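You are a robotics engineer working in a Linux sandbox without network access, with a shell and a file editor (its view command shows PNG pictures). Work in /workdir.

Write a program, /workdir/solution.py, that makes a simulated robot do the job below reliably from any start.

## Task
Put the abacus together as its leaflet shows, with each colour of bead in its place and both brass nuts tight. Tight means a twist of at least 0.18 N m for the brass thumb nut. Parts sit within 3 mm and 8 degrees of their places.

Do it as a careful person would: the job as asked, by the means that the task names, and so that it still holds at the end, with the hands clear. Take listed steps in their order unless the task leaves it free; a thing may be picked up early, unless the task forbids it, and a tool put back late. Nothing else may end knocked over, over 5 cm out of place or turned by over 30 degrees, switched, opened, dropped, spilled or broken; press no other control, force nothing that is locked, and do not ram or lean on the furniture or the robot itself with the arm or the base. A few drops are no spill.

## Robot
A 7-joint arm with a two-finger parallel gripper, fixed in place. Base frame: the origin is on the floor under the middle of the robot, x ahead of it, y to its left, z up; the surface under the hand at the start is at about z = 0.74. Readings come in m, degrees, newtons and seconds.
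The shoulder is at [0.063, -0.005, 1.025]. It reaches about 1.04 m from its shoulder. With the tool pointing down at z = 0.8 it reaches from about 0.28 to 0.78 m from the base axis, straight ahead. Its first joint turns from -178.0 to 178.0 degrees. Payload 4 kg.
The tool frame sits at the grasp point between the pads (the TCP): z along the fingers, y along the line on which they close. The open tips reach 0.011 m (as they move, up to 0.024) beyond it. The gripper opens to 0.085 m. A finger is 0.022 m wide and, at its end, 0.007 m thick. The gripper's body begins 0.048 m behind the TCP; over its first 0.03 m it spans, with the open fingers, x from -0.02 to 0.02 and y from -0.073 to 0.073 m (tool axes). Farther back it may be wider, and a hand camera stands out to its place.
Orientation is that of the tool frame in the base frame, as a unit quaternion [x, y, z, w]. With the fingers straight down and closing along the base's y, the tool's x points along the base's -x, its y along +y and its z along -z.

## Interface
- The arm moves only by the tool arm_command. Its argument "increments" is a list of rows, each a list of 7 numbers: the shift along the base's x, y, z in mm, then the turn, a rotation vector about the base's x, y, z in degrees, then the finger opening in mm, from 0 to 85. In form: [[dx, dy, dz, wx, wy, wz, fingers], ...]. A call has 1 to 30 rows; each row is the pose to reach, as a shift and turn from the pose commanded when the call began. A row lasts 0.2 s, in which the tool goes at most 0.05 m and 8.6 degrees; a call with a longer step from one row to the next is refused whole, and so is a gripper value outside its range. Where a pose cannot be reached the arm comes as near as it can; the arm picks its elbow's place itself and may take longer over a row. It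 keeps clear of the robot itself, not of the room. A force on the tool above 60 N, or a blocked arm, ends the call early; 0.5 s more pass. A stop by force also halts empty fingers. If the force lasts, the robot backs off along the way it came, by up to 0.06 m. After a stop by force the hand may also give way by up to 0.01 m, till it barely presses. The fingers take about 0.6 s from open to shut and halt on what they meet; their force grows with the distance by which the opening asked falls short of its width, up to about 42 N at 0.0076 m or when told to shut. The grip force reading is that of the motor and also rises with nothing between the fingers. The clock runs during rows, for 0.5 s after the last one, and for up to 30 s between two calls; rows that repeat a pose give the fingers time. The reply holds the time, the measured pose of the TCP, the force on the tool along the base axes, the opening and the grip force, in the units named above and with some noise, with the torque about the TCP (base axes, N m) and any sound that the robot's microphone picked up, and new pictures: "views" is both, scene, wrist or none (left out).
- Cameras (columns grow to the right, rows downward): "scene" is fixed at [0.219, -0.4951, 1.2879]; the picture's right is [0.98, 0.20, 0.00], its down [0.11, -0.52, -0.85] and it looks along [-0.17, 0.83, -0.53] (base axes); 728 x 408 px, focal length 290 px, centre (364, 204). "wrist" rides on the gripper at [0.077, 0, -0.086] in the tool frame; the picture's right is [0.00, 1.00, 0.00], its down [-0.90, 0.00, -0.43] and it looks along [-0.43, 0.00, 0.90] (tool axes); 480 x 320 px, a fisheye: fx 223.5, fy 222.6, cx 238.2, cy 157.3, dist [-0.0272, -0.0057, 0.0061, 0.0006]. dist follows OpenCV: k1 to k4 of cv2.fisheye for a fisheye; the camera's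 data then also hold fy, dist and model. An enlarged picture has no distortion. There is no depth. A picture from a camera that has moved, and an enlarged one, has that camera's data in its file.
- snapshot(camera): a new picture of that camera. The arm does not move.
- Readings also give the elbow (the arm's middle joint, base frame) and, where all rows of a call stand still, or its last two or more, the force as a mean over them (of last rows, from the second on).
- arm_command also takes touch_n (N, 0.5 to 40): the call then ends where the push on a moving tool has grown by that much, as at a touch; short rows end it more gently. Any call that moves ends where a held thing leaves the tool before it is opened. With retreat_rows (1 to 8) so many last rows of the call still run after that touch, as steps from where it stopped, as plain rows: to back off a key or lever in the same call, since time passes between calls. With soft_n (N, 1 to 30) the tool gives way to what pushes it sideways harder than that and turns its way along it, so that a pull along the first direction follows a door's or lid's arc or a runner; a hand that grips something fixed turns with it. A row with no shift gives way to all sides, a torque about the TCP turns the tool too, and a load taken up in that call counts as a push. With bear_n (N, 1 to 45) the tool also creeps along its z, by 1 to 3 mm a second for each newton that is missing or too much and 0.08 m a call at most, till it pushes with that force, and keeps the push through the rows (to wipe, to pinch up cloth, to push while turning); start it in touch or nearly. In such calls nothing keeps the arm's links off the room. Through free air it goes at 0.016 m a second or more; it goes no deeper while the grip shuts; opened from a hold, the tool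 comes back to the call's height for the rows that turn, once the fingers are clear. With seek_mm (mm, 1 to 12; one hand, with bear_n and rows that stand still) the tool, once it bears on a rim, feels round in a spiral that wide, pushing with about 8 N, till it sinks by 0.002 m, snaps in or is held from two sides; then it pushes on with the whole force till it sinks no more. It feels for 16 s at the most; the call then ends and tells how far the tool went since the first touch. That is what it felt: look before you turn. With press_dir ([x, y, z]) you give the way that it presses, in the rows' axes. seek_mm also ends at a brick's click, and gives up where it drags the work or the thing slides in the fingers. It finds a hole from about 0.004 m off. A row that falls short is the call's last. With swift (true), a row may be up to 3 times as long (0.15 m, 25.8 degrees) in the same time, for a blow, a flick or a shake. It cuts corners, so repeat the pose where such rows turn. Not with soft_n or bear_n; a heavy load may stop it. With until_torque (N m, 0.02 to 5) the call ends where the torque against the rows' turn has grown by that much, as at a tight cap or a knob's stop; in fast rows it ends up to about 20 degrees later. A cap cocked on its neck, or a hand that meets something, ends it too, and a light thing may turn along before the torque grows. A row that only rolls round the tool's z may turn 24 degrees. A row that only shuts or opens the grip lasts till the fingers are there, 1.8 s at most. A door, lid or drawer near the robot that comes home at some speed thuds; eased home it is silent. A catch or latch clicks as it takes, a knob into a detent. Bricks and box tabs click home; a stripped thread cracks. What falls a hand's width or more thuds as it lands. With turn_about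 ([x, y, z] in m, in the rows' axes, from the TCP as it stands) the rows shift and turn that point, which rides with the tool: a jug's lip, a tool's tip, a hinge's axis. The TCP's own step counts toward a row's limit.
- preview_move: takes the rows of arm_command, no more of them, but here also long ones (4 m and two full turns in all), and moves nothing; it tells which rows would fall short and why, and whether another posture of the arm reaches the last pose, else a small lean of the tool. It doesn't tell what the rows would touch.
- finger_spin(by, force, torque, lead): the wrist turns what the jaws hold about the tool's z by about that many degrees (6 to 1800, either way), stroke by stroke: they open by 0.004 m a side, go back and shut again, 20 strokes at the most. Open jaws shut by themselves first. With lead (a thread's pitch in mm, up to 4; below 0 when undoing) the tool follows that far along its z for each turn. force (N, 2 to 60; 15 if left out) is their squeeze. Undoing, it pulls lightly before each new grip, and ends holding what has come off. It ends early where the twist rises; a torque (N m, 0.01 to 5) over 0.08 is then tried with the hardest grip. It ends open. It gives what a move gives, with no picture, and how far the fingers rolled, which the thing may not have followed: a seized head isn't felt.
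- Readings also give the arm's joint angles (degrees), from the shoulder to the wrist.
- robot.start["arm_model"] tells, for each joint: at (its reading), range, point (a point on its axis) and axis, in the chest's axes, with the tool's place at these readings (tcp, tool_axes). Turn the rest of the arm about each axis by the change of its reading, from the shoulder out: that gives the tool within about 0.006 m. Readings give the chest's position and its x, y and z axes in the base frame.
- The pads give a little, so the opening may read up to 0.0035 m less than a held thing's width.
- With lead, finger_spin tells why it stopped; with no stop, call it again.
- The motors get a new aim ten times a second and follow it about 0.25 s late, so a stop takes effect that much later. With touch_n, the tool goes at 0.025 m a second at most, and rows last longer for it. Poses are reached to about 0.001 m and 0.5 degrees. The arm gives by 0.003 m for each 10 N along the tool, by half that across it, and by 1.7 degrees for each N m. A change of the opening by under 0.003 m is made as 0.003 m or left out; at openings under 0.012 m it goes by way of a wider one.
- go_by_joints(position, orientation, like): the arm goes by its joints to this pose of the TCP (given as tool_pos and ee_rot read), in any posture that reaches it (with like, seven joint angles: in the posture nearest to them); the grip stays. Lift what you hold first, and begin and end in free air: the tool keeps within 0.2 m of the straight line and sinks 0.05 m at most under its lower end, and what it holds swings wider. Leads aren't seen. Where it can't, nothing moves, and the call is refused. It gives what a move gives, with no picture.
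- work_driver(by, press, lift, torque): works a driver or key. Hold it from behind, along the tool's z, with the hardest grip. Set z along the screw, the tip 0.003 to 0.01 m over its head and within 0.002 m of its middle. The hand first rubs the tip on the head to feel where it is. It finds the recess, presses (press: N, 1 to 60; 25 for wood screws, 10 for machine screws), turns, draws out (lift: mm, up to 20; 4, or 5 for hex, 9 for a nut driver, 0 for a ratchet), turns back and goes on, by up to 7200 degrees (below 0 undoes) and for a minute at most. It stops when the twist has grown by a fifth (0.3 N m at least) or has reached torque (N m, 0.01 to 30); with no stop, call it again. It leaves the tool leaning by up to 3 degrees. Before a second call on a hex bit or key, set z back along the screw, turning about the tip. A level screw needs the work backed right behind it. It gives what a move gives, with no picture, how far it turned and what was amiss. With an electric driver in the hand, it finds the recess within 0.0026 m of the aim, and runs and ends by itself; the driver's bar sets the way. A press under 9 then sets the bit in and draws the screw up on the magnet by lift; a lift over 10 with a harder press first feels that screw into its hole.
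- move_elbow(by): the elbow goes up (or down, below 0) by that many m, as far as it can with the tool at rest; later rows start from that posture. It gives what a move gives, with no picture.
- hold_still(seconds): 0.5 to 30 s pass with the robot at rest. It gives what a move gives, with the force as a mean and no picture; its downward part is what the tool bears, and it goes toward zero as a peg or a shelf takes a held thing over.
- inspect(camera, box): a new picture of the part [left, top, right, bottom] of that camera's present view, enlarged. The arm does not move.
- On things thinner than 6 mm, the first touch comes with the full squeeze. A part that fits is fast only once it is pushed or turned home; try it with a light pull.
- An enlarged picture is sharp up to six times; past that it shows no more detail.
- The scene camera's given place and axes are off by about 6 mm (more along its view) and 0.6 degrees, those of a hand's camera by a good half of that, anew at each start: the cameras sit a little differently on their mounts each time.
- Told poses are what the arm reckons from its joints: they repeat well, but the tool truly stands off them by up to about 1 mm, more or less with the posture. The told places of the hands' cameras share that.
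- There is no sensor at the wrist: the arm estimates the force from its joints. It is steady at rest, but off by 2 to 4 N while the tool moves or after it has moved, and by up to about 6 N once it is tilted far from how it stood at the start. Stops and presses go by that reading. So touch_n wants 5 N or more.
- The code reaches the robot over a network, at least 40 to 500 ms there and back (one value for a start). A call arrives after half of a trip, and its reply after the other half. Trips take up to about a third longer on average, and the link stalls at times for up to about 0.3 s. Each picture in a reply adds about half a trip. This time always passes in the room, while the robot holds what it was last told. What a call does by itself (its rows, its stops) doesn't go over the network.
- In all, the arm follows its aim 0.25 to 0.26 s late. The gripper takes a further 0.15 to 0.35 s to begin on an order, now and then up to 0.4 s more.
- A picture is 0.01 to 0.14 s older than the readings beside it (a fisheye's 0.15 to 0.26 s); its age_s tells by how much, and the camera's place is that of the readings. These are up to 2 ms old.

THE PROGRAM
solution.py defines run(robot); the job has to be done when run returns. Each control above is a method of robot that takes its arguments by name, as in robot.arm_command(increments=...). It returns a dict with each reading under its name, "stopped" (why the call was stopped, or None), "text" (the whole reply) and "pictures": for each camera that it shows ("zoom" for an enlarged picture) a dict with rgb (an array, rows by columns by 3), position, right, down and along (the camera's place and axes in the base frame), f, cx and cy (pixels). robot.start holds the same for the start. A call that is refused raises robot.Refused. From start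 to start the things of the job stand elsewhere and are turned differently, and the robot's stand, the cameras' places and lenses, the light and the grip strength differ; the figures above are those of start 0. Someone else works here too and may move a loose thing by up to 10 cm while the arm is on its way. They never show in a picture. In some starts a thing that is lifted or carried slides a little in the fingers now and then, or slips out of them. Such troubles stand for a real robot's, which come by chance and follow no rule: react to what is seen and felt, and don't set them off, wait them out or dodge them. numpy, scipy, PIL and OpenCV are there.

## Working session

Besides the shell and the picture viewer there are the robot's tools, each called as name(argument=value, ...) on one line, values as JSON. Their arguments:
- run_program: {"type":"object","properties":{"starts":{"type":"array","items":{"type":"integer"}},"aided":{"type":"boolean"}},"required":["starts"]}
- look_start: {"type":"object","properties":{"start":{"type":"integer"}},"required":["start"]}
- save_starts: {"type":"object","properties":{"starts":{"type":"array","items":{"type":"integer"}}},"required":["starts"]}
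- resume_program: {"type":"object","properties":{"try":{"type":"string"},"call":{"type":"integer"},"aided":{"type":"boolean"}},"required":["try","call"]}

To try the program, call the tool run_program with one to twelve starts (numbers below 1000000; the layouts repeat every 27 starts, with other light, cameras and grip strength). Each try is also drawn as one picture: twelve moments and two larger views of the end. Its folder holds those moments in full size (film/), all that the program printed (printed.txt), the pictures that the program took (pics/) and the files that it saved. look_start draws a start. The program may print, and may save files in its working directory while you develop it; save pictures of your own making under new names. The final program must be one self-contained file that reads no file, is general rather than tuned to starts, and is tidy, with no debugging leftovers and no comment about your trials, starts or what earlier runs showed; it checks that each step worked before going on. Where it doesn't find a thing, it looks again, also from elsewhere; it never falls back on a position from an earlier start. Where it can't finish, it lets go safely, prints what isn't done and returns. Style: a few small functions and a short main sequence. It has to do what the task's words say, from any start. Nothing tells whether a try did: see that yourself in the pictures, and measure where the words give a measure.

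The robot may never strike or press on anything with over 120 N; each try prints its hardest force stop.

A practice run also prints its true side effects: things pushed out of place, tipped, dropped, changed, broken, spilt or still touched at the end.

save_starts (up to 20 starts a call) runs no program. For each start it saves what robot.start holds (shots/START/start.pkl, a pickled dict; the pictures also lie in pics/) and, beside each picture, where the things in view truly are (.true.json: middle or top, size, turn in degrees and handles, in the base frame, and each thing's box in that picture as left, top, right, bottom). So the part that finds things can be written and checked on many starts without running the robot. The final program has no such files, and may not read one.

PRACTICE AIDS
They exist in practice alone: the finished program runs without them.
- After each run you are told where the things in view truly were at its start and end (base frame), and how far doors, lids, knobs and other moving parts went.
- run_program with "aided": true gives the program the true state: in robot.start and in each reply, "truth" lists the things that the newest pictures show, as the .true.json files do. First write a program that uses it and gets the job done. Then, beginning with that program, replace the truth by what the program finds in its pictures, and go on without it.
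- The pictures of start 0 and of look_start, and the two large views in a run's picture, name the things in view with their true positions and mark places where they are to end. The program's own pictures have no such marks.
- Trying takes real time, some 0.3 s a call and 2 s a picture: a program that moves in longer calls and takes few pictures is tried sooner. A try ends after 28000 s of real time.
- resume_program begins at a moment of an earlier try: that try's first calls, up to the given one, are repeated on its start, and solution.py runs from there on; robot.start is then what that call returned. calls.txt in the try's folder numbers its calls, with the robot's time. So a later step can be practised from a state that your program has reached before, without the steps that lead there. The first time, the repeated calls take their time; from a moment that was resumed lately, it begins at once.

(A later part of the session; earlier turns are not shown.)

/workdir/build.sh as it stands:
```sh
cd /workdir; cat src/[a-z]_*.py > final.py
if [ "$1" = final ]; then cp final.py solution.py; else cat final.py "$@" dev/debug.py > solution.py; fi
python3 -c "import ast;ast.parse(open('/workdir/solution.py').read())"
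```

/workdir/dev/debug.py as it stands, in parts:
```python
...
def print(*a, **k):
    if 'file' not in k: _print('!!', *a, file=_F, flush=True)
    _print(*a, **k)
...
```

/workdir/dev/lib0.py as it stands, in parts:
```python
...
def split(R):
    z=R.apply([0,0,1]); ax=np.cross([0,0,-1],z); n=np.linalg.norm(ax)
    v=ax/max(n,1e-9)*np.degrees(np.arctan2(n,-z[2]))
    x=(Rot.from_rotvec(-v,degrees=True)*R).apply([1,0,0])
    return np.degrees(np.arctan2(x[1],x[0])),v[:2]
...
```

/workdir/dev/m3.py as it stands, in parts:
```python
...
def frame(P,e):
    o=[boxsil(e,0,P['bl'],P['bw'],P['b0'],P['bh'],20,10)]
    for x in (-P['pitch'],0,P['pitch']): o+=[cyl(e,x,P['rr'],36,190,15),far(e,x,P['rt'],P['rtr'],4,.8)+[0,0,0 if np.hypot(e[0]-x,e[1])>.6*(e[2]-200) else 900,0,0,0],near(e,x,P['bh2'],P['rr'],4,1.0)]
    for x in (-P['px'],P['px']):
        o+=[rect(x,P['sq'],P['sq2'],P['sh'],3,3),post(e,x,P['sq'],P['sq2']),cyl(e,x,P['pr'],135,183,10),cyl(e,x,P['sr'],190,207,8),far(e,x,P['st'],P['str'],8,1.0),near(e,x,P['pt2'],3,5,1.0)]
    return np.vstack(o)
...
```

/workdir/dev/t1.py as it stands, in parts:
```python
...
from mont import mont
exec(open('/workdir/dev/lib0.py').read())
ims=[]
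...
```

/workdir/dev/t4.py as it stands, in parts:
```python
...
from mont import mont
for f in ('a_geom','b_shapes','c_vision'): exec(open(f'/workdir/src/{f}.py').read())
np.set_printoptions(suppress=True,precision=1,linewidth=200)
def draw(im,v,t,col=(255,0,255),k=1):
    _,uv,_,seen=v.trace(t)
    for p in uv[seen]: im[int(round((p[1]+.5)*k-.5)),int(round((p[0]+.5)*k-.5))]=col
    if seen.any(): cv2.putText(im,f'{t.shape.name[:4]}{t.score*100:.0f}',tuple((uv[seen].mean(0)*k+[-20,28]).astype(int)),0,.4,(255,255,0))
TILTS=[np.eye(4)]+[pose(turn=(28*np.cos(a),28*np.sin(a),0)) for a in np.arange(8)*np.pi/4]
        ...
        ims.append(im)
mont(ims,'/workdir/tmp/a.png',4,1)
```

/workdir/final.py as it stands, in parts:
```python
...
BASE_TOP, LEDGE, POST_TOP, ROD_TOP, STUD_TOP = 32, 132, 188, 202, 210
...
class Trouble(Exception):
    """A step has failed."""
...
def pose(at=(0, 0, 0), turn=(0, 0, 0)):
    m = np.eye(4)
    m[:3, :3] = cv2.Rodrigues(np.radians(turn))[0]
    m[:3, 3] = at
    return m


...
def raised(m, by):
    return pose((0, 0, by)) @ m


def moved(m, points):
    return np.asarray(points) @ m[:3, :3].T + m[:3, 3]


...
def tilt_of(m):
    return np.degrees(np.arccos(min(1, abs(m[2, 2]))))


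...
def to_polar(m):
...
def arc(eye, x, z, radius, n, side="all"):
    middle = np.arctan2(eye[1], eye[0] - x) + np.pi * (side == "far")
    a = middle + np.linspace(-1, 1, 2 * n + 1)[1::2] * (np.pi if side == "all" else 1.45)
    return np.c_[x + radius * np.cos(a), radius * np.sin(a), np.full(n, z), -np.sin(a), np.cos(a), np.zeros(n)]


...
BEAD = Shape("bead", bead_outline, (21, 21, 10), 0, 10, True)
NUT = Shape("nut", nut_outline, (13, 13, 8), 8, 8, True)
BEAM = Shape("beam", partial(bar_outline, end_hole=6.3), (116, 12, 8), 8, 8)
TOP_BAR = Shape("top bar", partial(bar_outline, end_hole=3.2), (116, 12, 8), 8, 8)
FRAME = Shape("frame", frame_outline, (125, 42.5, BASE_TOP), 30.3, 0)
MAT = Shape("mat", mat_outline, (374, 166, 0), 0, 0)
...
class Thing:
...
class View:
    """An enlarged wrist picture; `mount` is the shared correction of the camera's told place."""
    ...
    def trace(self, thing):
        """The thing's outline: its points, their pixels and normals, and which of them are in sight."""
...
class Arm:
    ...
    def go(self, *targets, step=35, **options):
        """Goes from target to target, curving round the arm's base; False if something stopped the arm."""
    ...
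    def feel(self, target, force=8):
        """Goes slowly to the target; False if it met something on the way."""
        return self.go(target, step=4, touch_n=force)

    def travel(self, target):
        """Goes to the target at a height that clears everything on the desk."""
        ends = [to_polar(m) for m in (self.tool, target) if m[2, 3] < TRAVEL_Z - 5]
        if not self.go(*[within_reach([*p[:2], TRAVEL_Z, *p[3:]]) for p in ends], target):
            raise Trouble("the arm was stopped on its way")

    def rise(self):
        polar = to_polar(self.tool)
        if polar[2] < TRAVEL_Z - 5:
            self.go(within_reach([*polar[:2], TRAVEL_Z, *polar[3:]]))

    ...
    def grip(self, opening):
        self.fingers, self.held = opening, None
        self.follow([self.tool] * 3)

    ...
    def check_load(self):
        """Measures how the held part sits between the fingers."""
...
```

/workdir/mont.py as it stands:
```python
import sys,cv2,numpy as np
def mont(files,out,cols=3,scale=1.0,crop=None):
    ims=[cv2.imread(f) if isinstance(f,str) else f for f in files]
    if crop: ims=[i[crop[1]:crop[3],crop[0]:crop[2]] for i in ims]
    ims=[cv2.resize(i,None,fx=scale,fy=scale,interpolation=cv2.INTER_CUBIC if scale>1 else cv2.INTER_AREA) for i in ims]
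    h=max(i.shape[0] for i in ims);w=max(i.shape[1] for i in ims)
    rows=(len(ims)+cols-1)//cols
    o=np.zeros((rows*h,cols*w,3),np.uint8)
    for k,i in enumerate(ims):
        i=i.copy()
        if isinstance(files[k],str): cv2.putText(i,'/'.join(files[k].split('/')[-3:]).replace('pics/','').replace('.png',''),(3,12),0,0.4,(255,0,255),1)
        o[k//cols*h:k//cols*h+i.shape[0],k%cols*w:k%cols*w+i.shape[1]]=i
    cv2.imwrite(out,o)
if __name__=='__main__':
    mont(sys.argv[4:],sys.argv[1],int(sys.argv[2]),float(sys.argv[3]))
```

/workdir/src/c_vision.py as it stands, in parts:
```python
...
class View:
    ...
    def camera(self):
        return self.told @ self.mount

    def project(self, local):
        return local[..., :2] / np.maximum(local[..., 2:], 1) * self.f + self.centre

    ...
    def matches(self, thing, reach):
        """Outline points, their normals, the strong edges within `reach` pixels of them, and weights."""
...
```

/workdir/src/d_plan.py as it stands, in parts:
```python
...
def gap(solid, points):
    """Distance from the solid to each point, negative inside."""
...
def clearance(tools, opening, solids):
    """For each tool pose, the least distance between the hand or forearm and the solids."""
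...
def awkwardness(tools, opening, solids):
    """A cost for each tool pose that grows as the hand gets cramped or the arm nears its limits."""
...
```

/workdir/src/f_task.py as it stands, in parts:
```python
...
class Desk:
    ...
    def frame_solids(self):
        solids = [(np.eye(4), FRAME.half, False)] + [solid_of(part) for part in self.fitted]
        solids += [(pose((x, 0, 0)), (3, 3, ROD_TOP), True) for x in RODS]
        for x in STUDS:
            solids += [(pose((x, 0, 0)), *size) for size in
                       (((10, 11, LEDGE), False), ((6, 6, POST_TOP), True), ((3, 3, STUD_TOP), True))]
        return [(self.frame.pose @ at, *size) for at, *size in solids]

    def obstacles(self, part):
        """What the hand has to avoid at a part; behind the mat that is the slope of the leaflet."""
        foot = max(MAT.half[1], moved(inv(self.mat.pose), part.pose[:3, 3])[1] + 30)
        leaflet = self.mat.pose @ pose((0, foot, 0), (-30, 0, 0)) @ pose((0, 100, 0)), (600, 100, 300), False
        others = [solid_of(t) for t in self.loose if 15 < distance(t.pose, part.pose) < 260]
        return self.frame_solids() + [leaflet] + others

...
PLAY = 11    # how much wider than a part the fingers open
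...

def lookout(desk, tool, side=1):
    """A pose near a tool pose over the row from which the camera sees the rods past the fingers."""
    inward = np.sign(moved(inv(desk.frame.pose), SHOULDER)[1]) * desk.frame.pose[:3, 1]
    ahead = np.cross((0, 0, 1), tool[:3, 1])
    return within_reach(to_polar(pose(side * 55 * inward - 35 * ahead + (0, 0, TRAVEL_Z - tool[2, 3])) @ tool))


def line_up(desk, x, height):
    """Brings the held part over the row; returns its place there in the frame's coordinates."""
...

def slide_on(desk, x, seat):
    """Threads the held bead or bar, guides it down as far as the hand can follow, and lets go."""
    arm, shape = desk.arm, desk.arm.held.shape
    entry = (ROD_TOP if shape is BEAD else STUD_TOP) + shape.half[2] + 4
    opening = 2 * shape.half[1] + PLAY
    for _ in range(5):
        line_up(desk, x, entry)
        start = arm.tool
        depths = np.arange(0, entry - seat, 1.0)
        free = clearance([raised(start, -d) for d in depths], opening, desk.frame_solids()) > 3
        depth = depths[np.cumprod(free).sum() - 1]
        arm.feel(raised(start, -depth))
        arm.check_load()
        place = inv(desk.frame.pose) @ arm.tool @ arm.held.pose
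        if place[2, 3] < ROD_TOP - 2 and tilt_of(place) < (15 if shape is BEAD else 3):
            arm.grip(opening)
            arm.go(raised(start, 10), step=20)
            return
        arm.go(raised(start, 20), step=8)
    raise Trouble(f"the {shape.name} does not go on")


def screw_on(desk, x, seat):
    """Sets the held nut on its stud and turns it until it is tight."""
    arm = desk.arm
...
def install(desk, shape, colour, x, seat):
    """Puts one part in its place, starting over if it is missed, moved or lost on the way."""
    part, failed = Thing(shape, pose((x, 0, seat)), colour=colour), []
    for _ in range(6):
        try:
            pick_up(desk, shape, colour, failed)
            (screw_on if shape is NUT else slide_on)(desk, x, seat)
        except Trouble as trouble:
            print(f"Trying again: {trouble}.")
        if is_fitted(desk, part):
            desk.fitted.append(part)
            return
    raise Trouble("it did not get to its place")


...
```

```bash
cd /workdir && grep -v '^    \.' runs/011_start0/dbg.txt | head -70 | cut -c1-190; grep -A22 INSTALL runs/011_start0/dbg.txt | grep '^    \.' | cut -c1-220
cat > dev/ov.py <<'E'
"""ov.py RUN cols scale view-numbers...  -> tmp/a.png with the fitted outlines"""
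import pickle,sys,glob
sys.path.insert(0,'/workdir')
from mont import mont
from final import *
np.set_printoptions(suppress=True,precision=1,linewidth=200)
def load(run):
    return pickle.load(open(glob.glob(f'/workdir/runs/*{run}')[-1]+'/dbg.pkl','rb'))
def getview(D,n):
    d=dict(D['views'][n]); d['rgb']=cv2.imdecode(d['png'],1); v=View(d,D['mount']); v.free=cv2.imdecode(d['free'],0); v.raw=d['rgb']; v.tool=d['tool']; return v
SH={s.name:s for s in (BEAD,NUT,BEAM,TOP_BAR,FRAME,MAT)}
def thing(m,k=5):
    s=SH[m[2]]
    if s is FRAME: s=replace(s,outline=partial(frame_outline,**m[3]))
    return Thing(s,m[k],m[6])
def draw(im,v,t,col=(255,0,255)):
    _,uv,_,seen=v.trace(t)
    for p in uv[seen]: cv2.circle(im,tuple(np.round(p*2+.5).astype(int)),1,col,-1)
    if seen.any(): cv2.putText(im,f'{t.shape.name[:4]}{t.score*100:.0f}',tuple((uv[seen].mean(0)*2+[-40,56]).astype(int)),0,.8,(255,255,0),2)
def canvas(v,n):
    im=cv2.resize(v.raw[...,::-1],None,fx=2,fy=2); cv2.putText(im,str(n),(5,30),0,1,(0,255,255),2); return im
if __name__=='__main__':
    D=load(sys.argv[1]); ims=[]
    for n in map(int,sys.argv[4:]):
        v=getview(D,n); im=canvas(v,n)
        for m in D['meas']:
            if m[0]==n and (m[1]!='spot' or m[6]>.7): draw(im,v,thing(m))
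        ims.append(im)
    mont(ims,'/workdir/tmp/a.png',int(sys.argv[2]),float(sys.argv[3])/2)
E
```

```text
  v1 find_frame frame 0.84 d [-0.2  0.8  0. ] [0.0, 0.0, 0.77]
  v2 find_frame frame 0.84 d [-0.7  1.   0. ] [0.0, 0.0, 0.81]
  v6 find_frame frame 0.83 d [-0.1  0.9  0. ] [0.0, 0.0, 0.84]
  v6 find_frame frame 0.19 d [-4. -9.  0.] [0.0, 0.0, -0.64]
  v4 find_frame frame 0.08 d [-1.7  7.5  0. ] [0.0, 0.0, -2.32]
  v5 find_frame frame 0.12 d [ 2.3 -6.4  0. ] [0.0, 0.0, -2.37]
  v0 explore frame 0.28 d [2.1 1.1 1.1] [0.05, -0.09, -0.09]
  v1 explore frame 0.84 d [ 1.4 -0.6 -0.4] [-0.22, -0.31, -0.12]
  v2 explore frame 0.84 d [ 0.8 -0.7  0.1] [-0.28, -0.3, 0.16]
  v3 explore frame 0.23 d [ 5.9  0.1 -0. ] [-0.01, -0.02, 0.06]
  v4 explore frame 0.16 d [-1.4 -0.7  0.2] [0.0, 0.0, -0.13]
  v5 explore frame 0.88 d [ 3.  -0.4 -3.5] [-0.11, -0.43, 0.67]
  v6 explore frame 0.84 d [ 1.3 -0.7  0.8] [-0.2, -0.18, 0.07]
  v7 explore frame 0.77 d [ 2.1 -0.6  1.5] [-0.3, -0.36, 0.07]
  v8 explore frame 0.82 d [ 3.7  0.5 -0.3] [0.14, -0.3, -0.05]
  v9 explore frame 0.75 d [ 0.8  0.7 -4.9] [0.29, 0.13, 0.19]
  v10 explore frame 0.82 d [ 0.8  1.1 -0.5] [-0.08, -0.19, -0.06]
  v11 explore frame 0.84 d [ 2.9  2.5 -0.3] [0.13, -0.21, 0.04]
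mount [-1.9  0.   0. ] [-0.18, 0.18, -0.09] frame [513.5 322.3 748.5] [0.0, 0.0, 135.01] mat [496.3 295.5 748.5] [0.0, 0.0, -45.02]
  stock  nut [564.1 413.6 758.5] tilt 4 0.98
  stock  beam [259.8 603.3 755.2] tilt 1 0.98
  stock  nut [427.1 202.6 754. ] tilt 8 0.98
  stock yellow bead [313.1 502.2 762.6] tilt 2 0.97
  stock yellow bead [507.4  44.  762.4] tilt 2 0.97
  stock  top bar [755.7 201.9 755.6] tilt 1 0.96
  stock brown bead [350.2 423.6 758.1] tilt 3 0.96
  stock brown bead [288.3 384.5 757.9] tilt 3 0.96
  stock yellow bead [618.9 -63.1 760.4] tilt 3 0.96
  stock brown bead [525.5 111.9 756. ] tilt 2 0.96
  stock brown bead [239.7 435.4 758.5] tilt 3 0.96
  stock brown bead [667.1 163.  753.6] tilt 2 0.95
  stock yellow bead [817.4 240.8 751.8] tilt 1 0.95
  stock red bead [683.7  36.1 759.6] tilt 2 0.94
  stock brown bead [373.9 176.9 749.1] tilt 2 0.92
  stock red bead [726.2 104.1 756. ] tilt 2 0.92
  stock brown bead [293.  251.9 750.5] tilt 4 0.92
  stock red bead [174.5 376.  761.1] tilt 4 0.88
  stock brown bead [436.6 599.4 748.9] tilt 1 0.88
INSTALL bead brown -50 42
  plan brown bead [350.5 423.5 761. ] tilt 0 sc 0.98 hold [ 0.   0.  15.2] pitch 0 polar [ 55.6 513.6 776.2  -0.   -0.  -25.5] room [19.2]
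  v13 pick_up bead 0.98 d [ 0.1 -0.1 -1. ] [0.1, 0.13, -0.0]
  v14 track_frame frame 0.89 d [0.3 0.  0. ] [0.0, 0.0, 0.14]
  v15 check_load bead 0.94 d [-0.1  0.1 -0.4] [0.54, 0.55, -0.0] inhand [ -0.1   0.1 -15.6] [0.54, 0.55, -0.0] onframe [-49.5   0.5 235.7]
  v16 check_load bead 0.42 d [-0.1  0.  -0.7] [-0.36, 0.84, 0.0] inhand [ -0.2   0.1 -16.3] [0.18, 1.38, 0.01] onframe [-50.1  -0.6 142.6]
!! Trying again: the bead is not in the fingers.
  v17 is_fitted bead 0.10 d [  0.2  -1.2 -23.7] [0.25, 0.24, 0.0]
  v18 is_fitted bead 0.10 d [ -0.1   1.1 -20.8] [-0.01, 0.06, 0.0]
  plan brown bead [377.2 180.6 759.8] tilt 0 sc 0.96 hold [ 0.   0.  15.2] pitch 0 polar [ 29.7 365.  775.    0.   -0.    0.4] room [34.9]
  v20 pick_up bead 0.97 d [ 0.3  0.3 -0.1] [-0.12, 0.48, 0.0]
  v21 track_frame frame 0.88 d [-0.4  0.4  0. ] [0.0, 0.0, -0.01]
  v22 check_load bead 0.92 d [ 0.1 -0.5  0.3] [0.23, 0.64, 0.0] inhand [  0.1  -0.5 -14.9] [0.23, 0.64, 0.0] onframe [-50.3   0.9 236. ]
  v23 check_load bead 0.43 d [-0.5  0.7 -0.9] [0.09, 0.96, 0.0] inhand [ -0.4   0.3 -15.8] [0.31, 1.6, 0.0] onframe [-49.7  -0.4 142.5]
!! Trying again: the bead is not in the fingers.
  v24 is_fitted bead 0.07 d [-2.4  2.3  2.6] [-0.27, -0.38, 0.0]
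  v25 is_fitted bead 0.03 d [-1.9 -2.2  0.7] [-0.17, 0.14, 0.0]
  plan brown bead [525.4 111.2 760.8] tilt 0 sc 0.97 hold [ 0.   0.  15.2] pitch 0 polar [ 13.4 478.5 776.    0.   -0.   31.6] room [27.3]
  v27 pick_up bead 0.97 d [ 0.5  0.3 -0.7] [-0.03, 0.14, 0.0]
  v28 track_frame frame 0.85 d [ 0.3 -0.4  0. ] [0.0, 0.0, -0.06]
  v29 check_load bead 0.90 d [ 0.8 -0.  -0.4] [-0.85, 0.51, -0.0] inhand [  0.8  -0.  -15.6] [-0.85, 0.51, -0.0] onframe [-51.2   0.4 235.8]
  v30 check_load bead 0.48 d [-0.8  0.  -0.9] [0.11, 1.38, 0.0] inhand [  0.   -0.  -16.5] [-0.74, 1.89, -0.01] onframe [-50.   -0.7 141.2]
!! Trying again: the bead is not in the fingers.
  v31 is_fitted bead 0.06 d [ -0.4  -1.1 -19.2] [-0.34, 0.37, -0.0]
  v32 is_fitted bead 0.08 d [ -0.    0.6 -18.9] [0.14, -0.19, -0.0]
  plan brown bead [666.9 160.6 761.7] tilt 0 sc 0.97 hold [ 0.   0.  15.2] pitch 0 polar [ 14.8 627.7 776.9  -0.   -0.  -14.8] room [29.2]
  v34 pick_up bead 0.97 d [ 0.2  0.4 -1.6] [-0.08, 0.19, -0.0]
  v35 track_frame frame 0.88 d [-0.2 -0.1  0. ] [0.0, 0.0, 0.09]
  v36 check_load bead 0.90 d [ 0.2  0.2 -1.3] [-0.37, 0.87, 0.0] inhand [  0.2   0.2 -16.5] [-0.37, 0.87, 0.0] onframe [-50.1  -0.2 234.3]
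  v37 check_load bead 0.37 d [-0.8 -0.1 -0.2] [0.02, 0.62, 0.0] inhand [ -0.6   0.1 -16.7] [-0.35, 1.49, -0.0] onframe [-49.7  -0.3 140.1]
!! Trying again: the bead is not in the fingers.
  v38 is_fitted bead 0.05 d [ -0.   -0.7 -20. ] [-0.09, -0.09, 0.0]
    . 68 go<travel<overlook [  55.6  461.4 1039.6   14.    -0.1    0.1] err [ 0.6 -0.7 -0.4] 0.16 op 53.2 F [1.4, -0.1, -0.3] q [52, 12, -4, 96, 1, 58, -1]
    . 73 go<travel<pick_up [ 55.7 513.6 811.2  -0.1  -0.1 -25.5] err [-0.9  0.7 -0. ] 0.14 op 53.2 F [0.5, -0.2, 0.6] q [57, 42, 2, 91, -2, 47, -24]
    . 74 go<pick_up [ 55.5 513.9 797.2   0.   -0.2 -25.9] err [ 0.2  0.  -0.1] 0.45 op 53.2 F [-0.1, -1.3, 0.1] q [57, 44, 2, 91, -2, 45, -24]
    . 76 go<feel<pick_up [ 55.6 513.8 775.2   0.   -0.2 -25.3] err [-0.1  0.1 -0.1] 0.25 op 53.2 F [0.2, -1.1, 1.9] q [57, 46, 2, 92, -2, 42, -24]
    . 78 grip<pick_up [ 55.4 513.2 776.    0.   -0.2 -25.2] err [ 0.5 -1.1  0.8] 0.00 op 41.5 F [0.0, -1.2, 1.6] q [57, 46, 2, 92, -2, 42, -24]
    . 80 go<pick_up [ 55.5 513.4 805.7   0.   -0.2 -25.2] err [-0.2  0.4 -0.3] 0.00 op 41.5 F [-1.0, -0.9, -1.7] q [57, 43, 3, 91, -3, 46, -23]
    . 85 go<travel<line_up [  32.6  505.7 1039.4    0.3    0.   -77.7] err [ 0.5  0.  -0.6] 0.26 op 41.5 F [-0.7, -0.2, -0.5] q [46, 28, 23, 72, -11, 82, -69]
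    . 87 go<line_up<slide_on [ 30.5 566.2 999.8  -0.1   0.1 -75.4] err [-0.7 -0.2  0.1] 0.14 op 41.5 F [0.0, 0.0, -0.4] q [41, 38, 22, 62, -14, 82, -66]
    . 88 go<line_up<slide_on [ 30.5 567.4 980.3  -0.2  -0.9 -75.4] err [0.2 0.5 0.2] 0.28 op 41.5 F [-0.1, -0.2, -1.2] q [42, 39, 22, 64, -13, 79, -66]
    . 93 go<feel<slide_on [ 30.4 567.4 907.4  -0.2  -0.9 -75.4] err [ 0.2 -0.2  0.1] 0.00 op 41.5 F [0.1, -1.0, 1.6] q [42, 42, 21, 72, -14, 68, -65]
    . 96 go<travel<is_fitted [  32.7  504.7 1040.2   -0.1    0.3  -77.7] err [-0.6  0.   0.2] 0.37 op 41.5 F [1.1, -1.3, -0.5] q [45, 28, 22, 72, -10, 82, -69]
    . 98 go<travel<is_fitted [  34.9  613.3 1039.7   -0.    -0.   -79.8] err [ 0.1  0.3 -0.3] 0.07 op 41.5 F [-0.9, -0.1, -0.8] q [41, 46, 20, 40, -14, 96, -73]
    . 102 go<travel<overlook [  29.4  319.9 1039.7   14.2   -0.     0.2] err [ 0.2 -0.5 -0.3] 0.37 op 53.2 F [0.7, 0.0, 0.1] q [42, -8, 11, 116, 2, 57, -2] ## None ['heard: thud']
```

```bash
cd /workdir && OMP_NUM_THREADS=1 python3 dev/ov.py 011_start0 3 1 9 11 14 15 16 17
```

```text
(no output)
```

View /workdir/tmp/a.png

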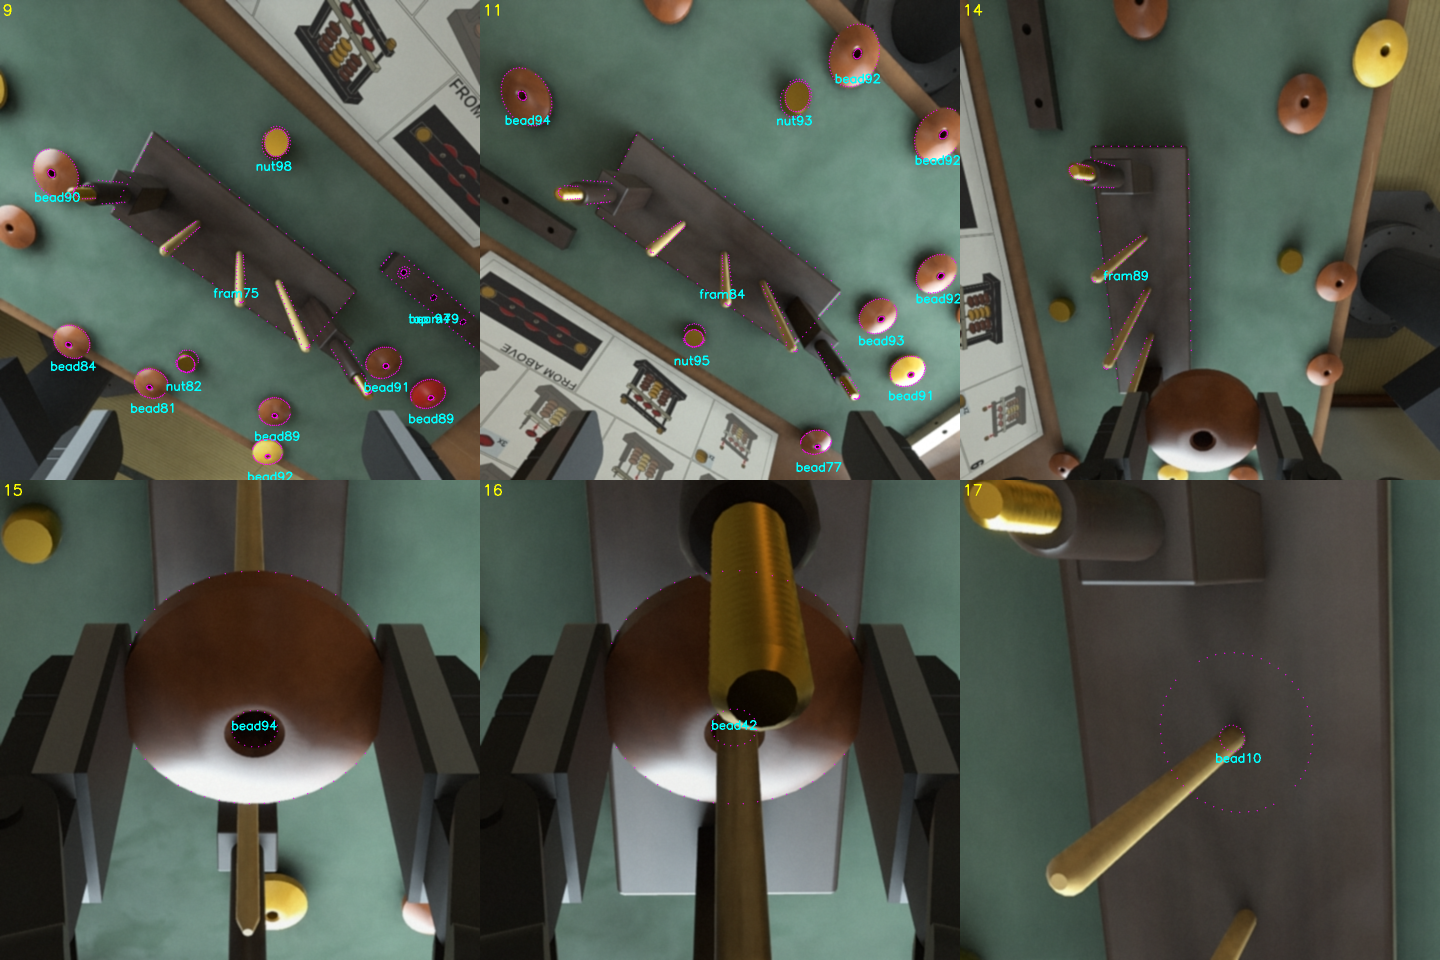

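```bash
cd /workdir && cat > ed.py <<'E'
def sub(f,a,b):
    p='/workdir/src/'+f+'.py'; s=open(p).read(); assert s.count(a)==1,(f,a[:60],s.count(a)); open(p,'w').write(s.replace(a,b))
def func(f,name,new):
    """replace a function or method by name"""
    import ast
    p='/workdir/src/'+f+'.py'; s=open(p).read(); L=s.split('\n')
    n=[x for x in ast.walk(ast.parse(s)) if isinstance(x,ast.FunctionDef) and x.name==name]; assert len(n)==1,(name,len(n))
    L[n[0].lineno-1:n[0].end_lineno]=new.strip('\n').split('\n'); open(p,'w').write('\n'.join(L))
E
python3 - <<'E'
from ed import *
func('f_task','slide_on','''
def slide_on(desk, x, seat):
    """Threads the held bead or bar, guides it down as far as the hand can follow, and lets go."""
    arm, shape = desk.arm, desk.arm.held.shape
    entry = (ROD_TOP if shape is BEAD else STUD_TOP) + shape.half[2] + 4
    threaded = max(seat + 0.5, POST_TOP + 3)
    opening = 2 * shape.half[1] + PLAY
    for _ in range(4):
        line_up(desk, x, entry)
        start = arm.tool
        arm.feel(raised(start, threaded - entry))
        arm.check_load()
        place = inv(desk.frame.pose) @ arm.tool @ arm.held.pose
        if norm(place[:3, 3] - (x, 0, threaded)) < 4 and tilt_of(place) < (10 if shape is BEAD else 2):
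            way = [raised(arm.tool, -depth) for depth in np.arange(threaded - seat)]
            free = np.cumprod(clearance(way, opening, desk.frame_solids()) > 4).sum()
            if free > 2:
                arm.feel(way[free - 1])
            arm.grip(opening)
            arm.go(raised(start, 10), step=20)
            return
        arm.go(raised(start, 20), step=8)
    raise Trouble(f"the {shape.name} does not go on")
''')
sub('f_task','''def lookout(''','''def put_down(desk):
    """Lays what is still between the fingers on a free spot of the mat, within easy reach."""
    arm, part = desk.arm, desk.arm.held
    arm.rise()
    if part and arm.opening > 8:
        length, width, _ = part.shape.half
        spots = [desk.mat.pose @ pose((x, y, part.shape.origin_z), (0, 0, yaw))
                 for x, y, yaw in product(range(-300, 301, 30), range(-120, 121, 30), range(0, 360, 45))]
        tools = [spot @ inv(part.pose) for spot in spots]
        solids = desk.obstacles(desk.mat, np.inf)
        spines = np.array([moved(spot, np.outer(np.linspace(-1, 1, 13), (length - width, 0, 0))) for spot in spots])
        room = np.min([gap(solid, spines).min(1) for solid in solids], axis=0) - width
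        on_mat = (abs(moved(inv(desk.mat.pose), spines))[..., :2] < MAT.half[:2]).all((1, 2))
        costs = awkwardness(tools, 2 * width + PLAY, solids) - np.minimum(room, 30) - 20 * on_mat
        best = np.argmin(costs + [abs(to_polar(spot)[1] - 480) / 50 for spot in spots])
        arm.travel(raised(tools[best], 30))
        arm.feel(raised(tools[best], -1))
        arm.grip(min(85, arm.opening + PLAY))
        arm.go(raised(arm.tool, 30))
        desk.loose.append(replace(part, pose=spots[best]))
    arm.held = None


def lookout(''')
sub('f_task','def obstacles(self, part):','def obstacles(self, part, within=260):')
sub('f_task','part.pose) < 260]','part.pose) < within]')
sub('f_task','''            print(f"Trying again: {trouble}.")
''','''            print(f"Trying again: {trouble}.")
            put_down(desk)
''')
E
sh build.sh
```

```text
(no output)
```

run_program(starts=[0])

```text
start 0: the program ran to its end; ended at 1151 s after 414 calls; force stops 0; side effects: none; picture: runs/012_start0/film.png
truly, at the start (base frame, m): abacus frame middle [0.514, 0.322, 0.854], turned -45.0 degrees; brown bead middle [0.289, 0.384, 0.759], turned 99.0 degrees; yellow bead middle [0.619, -0.063, 0.759], turned -48.0 degrees; brown bead middle [0.525, 0.111, 0.759], turned 64.0 degrees; brown bead middle [0.351, 0.423, 0.759], turned -131.0 degrees; yellow bead middle [0.312, 0.502, 0.759], turned 87.0 degrees; brown bead middle [0.377, 0.18, 0.759], turned 121.0 degrees; brown bead middle [0.3, 0.252, 0.759], turned -35.0 degrees; yellow bead middle [0.507, 0.045, 0.759], turned 18.0 degrees; brown bead middle [0.667, 0.161, 0.759], turned 153.0 degrees; brown bead middle [0.24, 0.435, 0.759], turned -21.0 degrees; yellow bead middle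 [0.818, 0.24, 0.75], turned 79.0 degrees; brown bead middle [0.43, 0.595, 0.759], turned -37.0 degrees; red bead middle [0.684, 0.036, 0.759], turned 119.0 degrees; red bead middle [0.174, 0.375, 0.759], turned 81.0 degrees; red bead middle [0.724, 0.105, 0.759], turned -62.0 degrees
truly, at the end (base frame, m): abacus frame middle [0.517, 0.324, 0.854], turned -45.0 degrees; brown bead middle [0.482, 0.36, 0.83], turned -62.0 degrees; yellow bead middle [0.517, 0.324, 0.85], turned -96.0 degrees; brown bead middle [0.552, 0.289, 0.81], turned -36.0 degrees; brown bead middle [0.552, 0.289, 0.79], turned 161.0 degrees; yellow bead middle [0.517, 0.324, 0.79], turned -33.0 degrees; brown bead middle [0.482, 0.36, 0.79], turned 41.0 degrees; brown bead middle [0.552, 0.289, 0.83], turned -121.0 degrees; yellow bead middle [0.517, 0.324, 0.81], turned -34.0 degrees; brown bead middle [0.482, 0.359, 0.81], turned 109.0 degrees; brown bead middle [0.482, 0.36, 0.85], turned -119.0 degrees; yellow bead middle [0.517, 0.324, 0.83], turned -8.0 degrees; brown bead middle [0.552, 0.288, 0.85], turned -127.0 degrees; red bead middle [0.517, 0.324, 0.906], turned 73.0 degrees; red bead middle [0.482, 0.359, 0.906], turned -36.0 degrees; red bead middle [0.552, 0.289, 0.906], turned -135.0 degrees
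The abacus is together and both nuts are tight.
```

View /workdir/runs/012_start0/film.png

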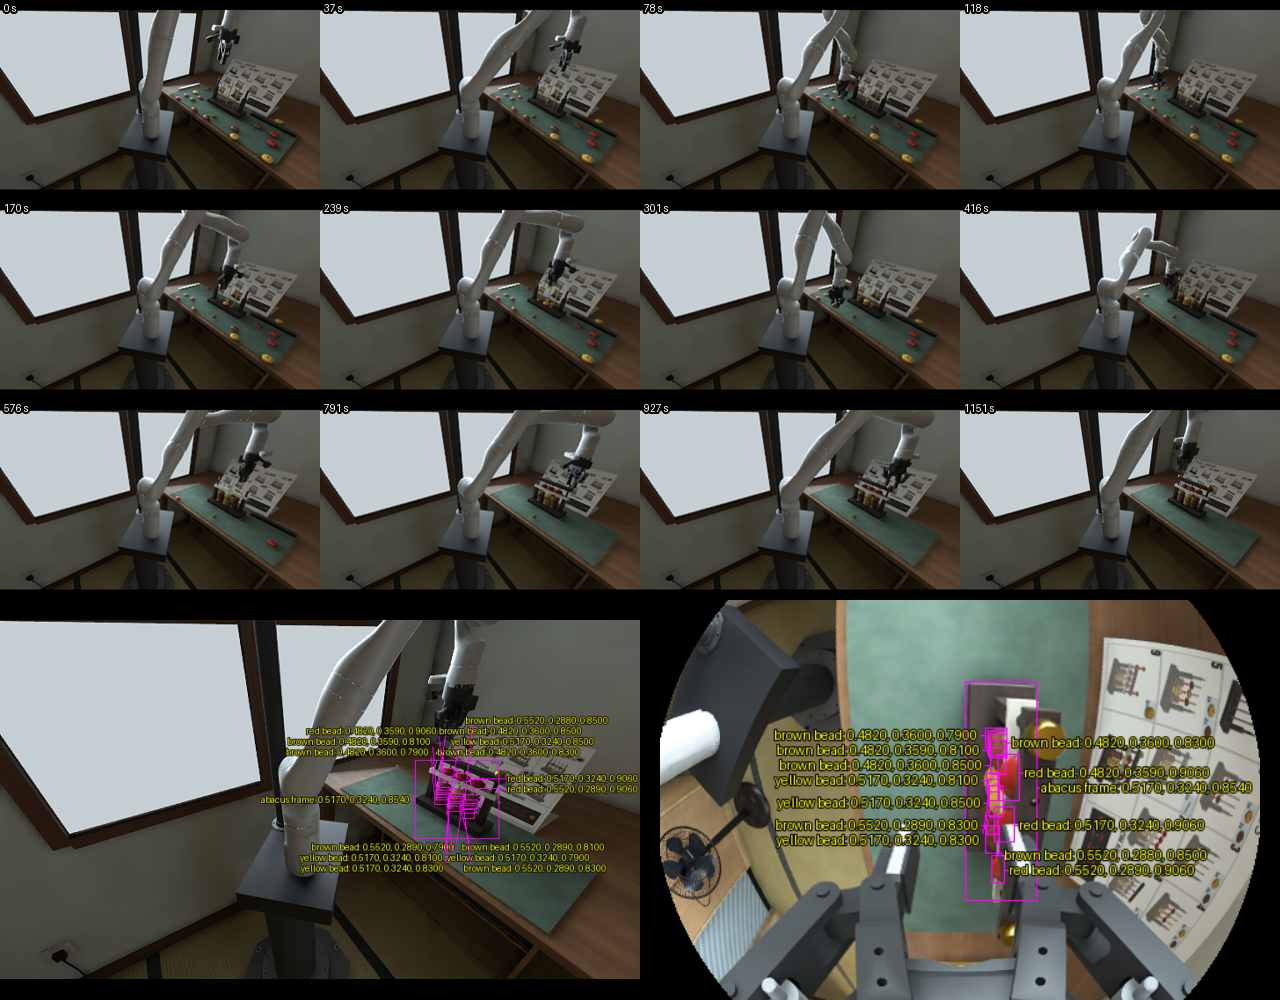

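```bash
cd /workdir; f=runs/012_start0/dbg.txt; for k in pick_up track_frame check_load is_fitted; do echo $k $(grep " v[0-9]* $k" $f | sed 's/top bar/bar/' | awk '{printf "%d ", $4*100}'); done; grep -A28 'INSTALL beam' $f | sed -e 's/ q \[[^]]*\]//' | cut -c1-170 | tail -21; grep -A200 'INSTALL top' $f | sed -e 's/ q \[[^]]*\]//' | grep -v '<pick_up\|<travel'| cut -c1-330
```

```text
pick_up 98 98 97 97 98 97 98 97 98 95 98 98 99 98 98 97 97 86 89
track_frame 88 83 84 84 79 83 85 84 83 81 79 83 75 72 71 74 69 53 66
check_load 90 90 94 94 93 93 91 88 93 95 91 91 93 92 94 95 94 91 90 87 92 90 92 90 95 96 89 92 88 91 94 87 78 84 85 82
is_fitted 74 76 74 67 74 71 71 68 72 67 72 70 69 81 83 81 84 93 92
    . 532 go<pick_up [ 71.8 634.  806.9   0.1   0.1 -33.6] err [-0.1 -0.2  0.2] 0.00 op 24.0 F [0.0, -1.2, 0.4]
    . 537 go<travel<line_up [  38.3  496.6 1040.    -0.2    0.   -82.9] err [-0.3 -0.2  0. ] 0.31 op 24.0 F [-1.1, 1.1, -0.2]
  v86 track_frame frame 0.75 d [-0.1  0.2  0. ] [0.0, 0.0, -0.05]
    . 539 go<line_up<slide_on [  35.4  556.9 1009.4   -0.1   -0.3  -80.3] err [ 0.5  0.3 -0.1] 0.33 op 24.0 F [-1.0, -0.9, -0.5]
  v87 check_load beam 0.95 d [ 0.1 -0.  -1.1] [-0.03, -0.17, 0.03] inhand [  0.1  -0.  -20.1] [-0.03, -0.17, 0.03] onframe [ -0.4  -0.5 240.8]
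    . 541 go<settle<line_up [ 35.4 556.4 990.8   0.1   0.3 -80.3] err [0.1 0.1 0.2] 0.16 op 24.0 F [-0.2, -0.5, 1.1]
    . 543 go<feel<slide_on [ 35.4 556.3 959.1  -0.    0.3 -80.3] err [-0.2 -0.  -0.7] 0.11 op 24.0 F [-0.7, 0.1, 1.2]
  v88 check_load beam 0.96 d [ 0.2 -0.4  0.4] [0.01, -0.24, 0.0] inhand [  0.4  -0.4 -19.7] [-0.02, -0.42, 0.03] onframe [ -0.1   0.4 190.9]
    . 547 go<feel<slide_on [ 35.5 556.  909.8   0.1   0.3 -80.4] err [-0.4  0.2  0.7] 0.11 op 24.0 F [-0.6, -0.7, 1.3]
    . 549 grip<slide_on [ 35.5 556.1 910.    0.1   0.3 -80.4] err [0.1 0.  0.2] 0.00 op 35.2 F [-0.8, -0.9, 1.8]
    . 551 go<slide_on [  35.3  556.7 1000.7    0.1    0.3  -80.2] err [ 0.7 -0.5 -0.1] 0.00 op 35.2 F [-0.9, 0.5, -1.5]
    . 553 go<travel<is_fitted [  38.4  496.2 1039.6    0.1    0.3  -83.3] err [-0.8  0.1 -0.4] 0.33 op 35.2 F [0.7, -0.2, 1.6]
  v89 is_fitted beam 0.69 d [ 0.3  0.1 -0.6] [0.98, -0.19, 0.03]
INSTALL bead red -50 158
    . 557 go<travel<overlook [   9.   620.6 1040.3   14.3    0.     0.1] err [ 0.3 -0.2  0.3] 0.33 op 53.2 F [-1.5, 0.5, 0.7]
  plan red bead [724.4 105.3 762.1] tilt 0 sc 0.98 hold [ 0.   0.  15.2] pitch 0 polar [  9.  672.7 777.3   0.   -0.   21. ] room [37.2]
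    . 561 go<travel<pick_up [  9.1 672.7 812.   -0.1  -0.1  21.1] err [-0.1  0.6 -0.3] 0.18 op 53.2 F [-0.4, -0.5, 0.2]
  v91 pick_up bead 0.98 d [ 0.   0.2 -2.1] [0.19, 0.19, 0.0]
    . 563 go<pick_up [  9.  672.4 796.8  -0.1  -0.1  21.1] err [-0.2  0.1 -0.4] 0.18 op 53.2 F [-1.0, -0.4, 1.1]
    . 565 go<feel<pick_up [  9.  672.7 775.7   0.1   0.1  20.8] err [ 0.2 -0.5  0.5] 0.29 op 53.2 F [-0.5, 0.6, -0.2]
    . 567 grip<pick_up [  9.  672.8 775.9   0.1   0.1  20.8] err [0.  0.1 0.2] 0.00 op 42.0 F [-0.7, 0.4, 0.0]
INSTALL top bar  0 196
  plan  top bar [754.3 202.1 757.1] tilt 0 sc 0.96 hold [ 0.  0. 19.] pitch 0 polar [ 16.2 723.1 776.2  -0.   -0.  -61.2] room [22.7]
  v109 pick_up top bar 0.97 d [-0.1 -0.1 -0.4] [-0.04, 0.06, -0.01]
  v110 track_frame frame 0.69 d [-0.1  0.5  0. ] [0.0, 0.0, -0.12]
    . 685 go<line_up<slide_on [  35.4  556.1 1008.5    0.     0.   -80.6] err [-0.1  0.2 -1. ] 0.27 op 24.0 F [-0.5, -0.9, -0.4]
  v111 check_load top bar 0.78 d [-0.6 -0.3  0.3] [-0.8, -0.17, -0.15] inhand [ -0.6  -0.3 -18.7] [-0.8, -0.17, -0.15] onframe [  0.8   0.2 241.3]
    . 687 go<settle<line_up [ 35.3 556.4 989.6   1.    0.2 -79.9] err [ 0.4 -0.2  0.4] 0.30 op 24.0 F [0.5, 1.1, -0.6]
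    . 689 go<settle<line_up [ 35.4 556.  989.6   0.8   0.2 -80.1] err [-0.3  0.1  0.4] 0.09 op 24.0 F [-0.2, -0.8, -0.3]
    . 691 go<feel<slide_on [ 35.4 555.9 963.6   0.7   0.2 -80.2] err [-0.2  0.  -0.5] 0.11 op 24.0 F [0.4, -0.1, 1.5]
  v112 check_load top bar 0.84 d [0.9 0.5 0.5] [-0.23, 0.19, -0.05] inhand [  0.3   0.2 -18.3] [-1.02, 0.02, -0.2] onframe [ -0.5  -0.3 196.8]
    . 694 grip<slide_on [ 35.4 556.  963.9   0.8   0.2 -80.2] err [0.1 0.  0.3] 0.11 op 35.2 F [0.3, 0.1, 2.2]
    . 695 go<slide_on [ 35.3 555.9 999.9   0.8   0.2 -80.1] err [ 0.1 -0.4  0.3] 0.00 op 35.2 F [0.5, -0.4, -1.2]
  v113 is_fitted top bar 0.84 d [-0.1 -0.  -0.7] [-0.36, 0.05, -0.07]
INSTALL nut  -98 212
  plan  nut [563.8 413.7 761.7] tilt 0 sc 0.99 hold [ 0.   0.  18.9] pitch 0 polar [ 39.4 651.9 780.6  -0.   -0.  -24.4] room [13.5]
  v115 pick_up nut 0.86 d [ 0.3  0.2 -4.1] [0.5, -0.69, -0.0]
  v116 track_frame frame 0.53 d [ 1.7 -1.   0. ] [0.0, 0.0, 0.41]
    . 719 go<line_up<screw_on [  26.   582.6 1009.2    0.2    0.2  -71. ] err [ 1.1 -0.2 -0.2] 0.58 op 26.0 F [-0.6, 0.4, 0.5]
  v117 check_load nut 0.85 d [ 0.4 -0.3  0.4] [-0.12, -0.77, -0.0] inhand [  0.4  -0.3 -18.5] [-0.12, -0.77, -0.0] onframe [-99.4  -0.3 242.2]
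    . 721 go<settle<line_up [ 26.2 581.6 988.5  -0.3   0.7 -70.6] err [-0.7  0.6 -0.5] 0.19 op 26.0 F [-0.2, -0.7, 0.9]
    . 723 go<settle<line_up [ 26.  582.1 989.3  -0.1   0.7 -70.2] err [ 0.4 -0.5  0.3] 0.35 op 26.0 F [0.4, -0.1, 0.0]
    . 724 go<settle<line_up [ 26.1 581.6 989.1  -0.1   1.  -70.8] err [-0.5  0.2  0.1] 0.28 op 26.0 F [-0.4, 0.2, 0.2]
    . 726 go<settle<line_up [ 26.1 582.4 989.    0.    0.6 -70.6] err [ 0.5  0.  -0. ] 0.21 op 26.0 F [0.0, -0.3, 0.8]
    . 727 go<settle<line_up [ 26.1 581.7 988.9  -0.3   0.7 -70.5] err [-0.3  0.1 -0.1] 0.19 op 26.0 F [-0.6, 0.3, 1.4]
    . 729 go<screw_on [ 26.1 581.9 986.2  -0.3   0.7 -70.5] err [0.2 0.  5.3] 0.00 op 26.0 F [-0.4, 0.4, 2.8] ## stopped in row 7: the force on the tool changed by as much as was asked; the commanded pose now lies on the row's line, as far along as the tool got ["stopped in row 7: the force on the tool changed by as much as was 
    . 791  [ 25.7 582.3 987.5  -0.2   0.2 169.2]  op 38.9 F [-0.3, 0.2, -0.4] ## None ['fingers rolled: 840.0', 'strokes: 6']
    . 863  [  25.8  582.   984.3    0.5   -0.1 -170.9]  op 38.9 F [0.4, 0.5, 0.6] ## None ['fingers rolled: 880.0', 'strokes: 6']
    . 927  [ 25.7 581.8 982.3   0.8   0.1  12.5]  op 38.9 F [-0.2, 0.0, -0.8] ## the twist at the wrist rose to the torque asked for ['fingers rolled: 579.0', 'strokes: 6', 'stopped: the twist at the wrist rose to the torque asked for']
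    . 928 grip<screw_on [ 25.7 581.8 982.3   0.8   0.1  12.5] err [0. 0. 0.] 0.00 op 38.9 F [0.0, -0.1, -0.8]
    . 930 screw_on [  25.8  581.6 1027.7    0.8    0.2   12.4] err [-0.7  0.8  0.4] 0.11 op 38.9 F [-0.1, -0.9, -0.1]
  v118 is_fitted nut 0.93 d [-3.2  0.8 -0.1] [0.28, 0.01, -0.0]
INSTALL nut  98 212
  plan  nut [427.7 202.1 759.6] tilt 0 sc 0.98 hold [ 0.   0.  18.9] pitch 0 polar [ 28.8 419.6 778.5  -0.   -0.  -13.8] room [39.6]
  v120 pick_up nut 0.89 d [ 0.4 -0.2 -2.2] [0.09, -1.2, 0.0]
  v121 track_frame frame 0.66 d [-3.2 -2.   0. ] [0.0, 0.0, -0.87]
    . 957 go<line_up<screw_on [  45.4  551.3 1009.5   -0.3    0.    89.3] err [-0.6 -0.2  0.1] 0.27 op 25.6 F [-0.3, -1.2, -0.3]
  v122 check_load nut 0.82 d [0.7 0.3 0.1] [-0.0, -1.23, -0.0] inhand [  0.7   0.3 -18.8] [-0.0, -1.23, -0.0] onframe [ 98.9   1.  242.2]
    . 958 go<settle<line_up [ 45.3 552.3 989.2  -0.1  -1.3  89.5] err [ 0.3 -0.2 -0.1] 0.21 op 25.6 F [0.1, 0.2, 0.7]
    . 961 go<screw_on [ 45.5 552.6 986.3  -0.1  -1.   89.3] err [-0.8  1.2  5.1] 0.26 op 26.0 F [-1.1, 0.4, 1.3] ## stopped in row 7: the force on the tool changed by as much as was asked; the commanded pose now lies on the row's line, as far along as the tool got ["stopped in row 7: the force on the tool changed by as much as w
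    . 1026  [ 45.4 552.5 983.8  -0.1  -0.2 179.6]  op 38.9 F [0.3, -0.5, -0.1] ## None ['fingers rolled: 990.0', 'strokes: 6']
    . 1098  [ 45.5 553.1 981.3   0.2  -0.5 179.2]  op 38.9 F [-0.6, -0.2, 1.0] ## None ['fingers rolled: 900.0', 'strokes: 6']
    . 1139  [  45.4  552.3  980.6   -0.2   -0.3 -133. ]  op 38.9 F [-0.3, 0.4, -0.2] ## the twist at the wrist rose to the torque asked for ['fingers rolled: 333.0', 'strokes: 4', 'stopped: the twist at the wrist rose to the torque asked for']
    . 1140 grip<screw_on [  45.4  552.3  980.6   -0.2   -0.3 -133. ] err [0. 0. 0.] 0.00 op 38.9 F [-0.1, 0.4, -0.1]
    . 1142 screw_on [  45.4  551.9 1026.1   -0.2   -0.3 -133. ] err [-0.5 -0.1  0.5] 0.00 op 38.9 F [-0.5, -0.2, -1.4]
  v123 is_fitted nut 0.92 d [ 0.5 -0.2  0. ] [0.48, -0.73, -0.0]
!! The abacus is together and both nuts are tight.
real 1594.629917383194 cpu 37.09892725
```

```bash
cd /workdir && cat > dev/geo.py <<'E'
import sys; sys.path.insert(0,'/workdir/dev')
from ov import *
Ds=[load(r) for r in sys.argv[1:]]
def refit(name,fun,p0,zrest):
    items=[]
    for D in Ds:
        for m in D['meas']:
            if m[2]==name and m[6]>.8 and m[1] in('pick_up','spot') and tilt_of(m[5])<5 and abs(m[5][2,3]-zrest-1)<5:
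                v=getview(D,m[0])
                if m[1]=='spot' and (v.f<420 or (name=='bead' and np.random.rand()<.6)): continue
                P=m[5].copy(); ray=P[:3,3]-v.camera[:3,3]; items.append([v,(P[:3,3]+ray*(zrest-P[2,3])/ray[2])[:2],m[1]])
    p=np.array(p0,float); print(name,len(items))
    for it in range(3):
        sh=replace(SH[name],outline=lambda e:fun(e,p))
        ms=[v.matches(Thing(sh,pose((*xy,zrest))),3 if it<2 else 2) for v,xy,_ in items]
        def res(x):
            o=[(x[:len(p)]-p0)*2]
            for i,((v,xy,_),(pts,n,e,w)) in enumerate(zip(items,ms)):
                M=inv(v.camera)@pose((*x[len(p)+2*i:][:2],zrest)); r=((v.project(moved(M,fun(inv(M)[:3,3],x)[:,:3]))-e)*n).sum(1)/.6
                o.append(w*np.sign(r)*np.sqrt(np.log1p(r*r)))
            return np.concatenate(o)
        x=least_squares(res,np.r_[p,np.ravel([i[1] for i in items])],max_nfev=6).x; p=x[:len(p)]
        for i,t in enumerate(items): t[1]=x[len(p)+2*i:][:2]
        print(p.round(2).tolist())
refit('bead',lambda e,p:np.vstack([arc(e,0,p[0],p[1],24,'far'),arc(e,0,-p[0],p[1],24,'near'),arc(e,0,p[2],p[3],20)]),[2,21,8.7,3.4],758.5)
refit('nut',lambda e,p:np.vstack([arc(e,0,p[0],p[1],14,'far'),arc(e,0,p[4],p[1],14,'near'),arc(e,0,8,p[3],40)]),[4.7,13,8,10.9,-6],756.5)
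E
OMP_NUM_THREADS=1 python3 dev/geo.py 012_start0; OMP_NUM_THREADS=1 python3 dev/ov.py 012_start0 4 .9 89 111 113 115 116 117 118 121
```

```text
bead 28
[2.34, 21.09, 8.98, 3.51]
[2.35, 21.09, 8.99, 3.51]
[2.35, 21.09, 8.99, 3.51]
nut 8
[6.25, 11.95, 8.0, 10.98, -8.59]
[6.69, 11.65, 8.0, 10.98, -8.61]
[6.79, 11.59, 8.0, 10.97, -8.0]
```

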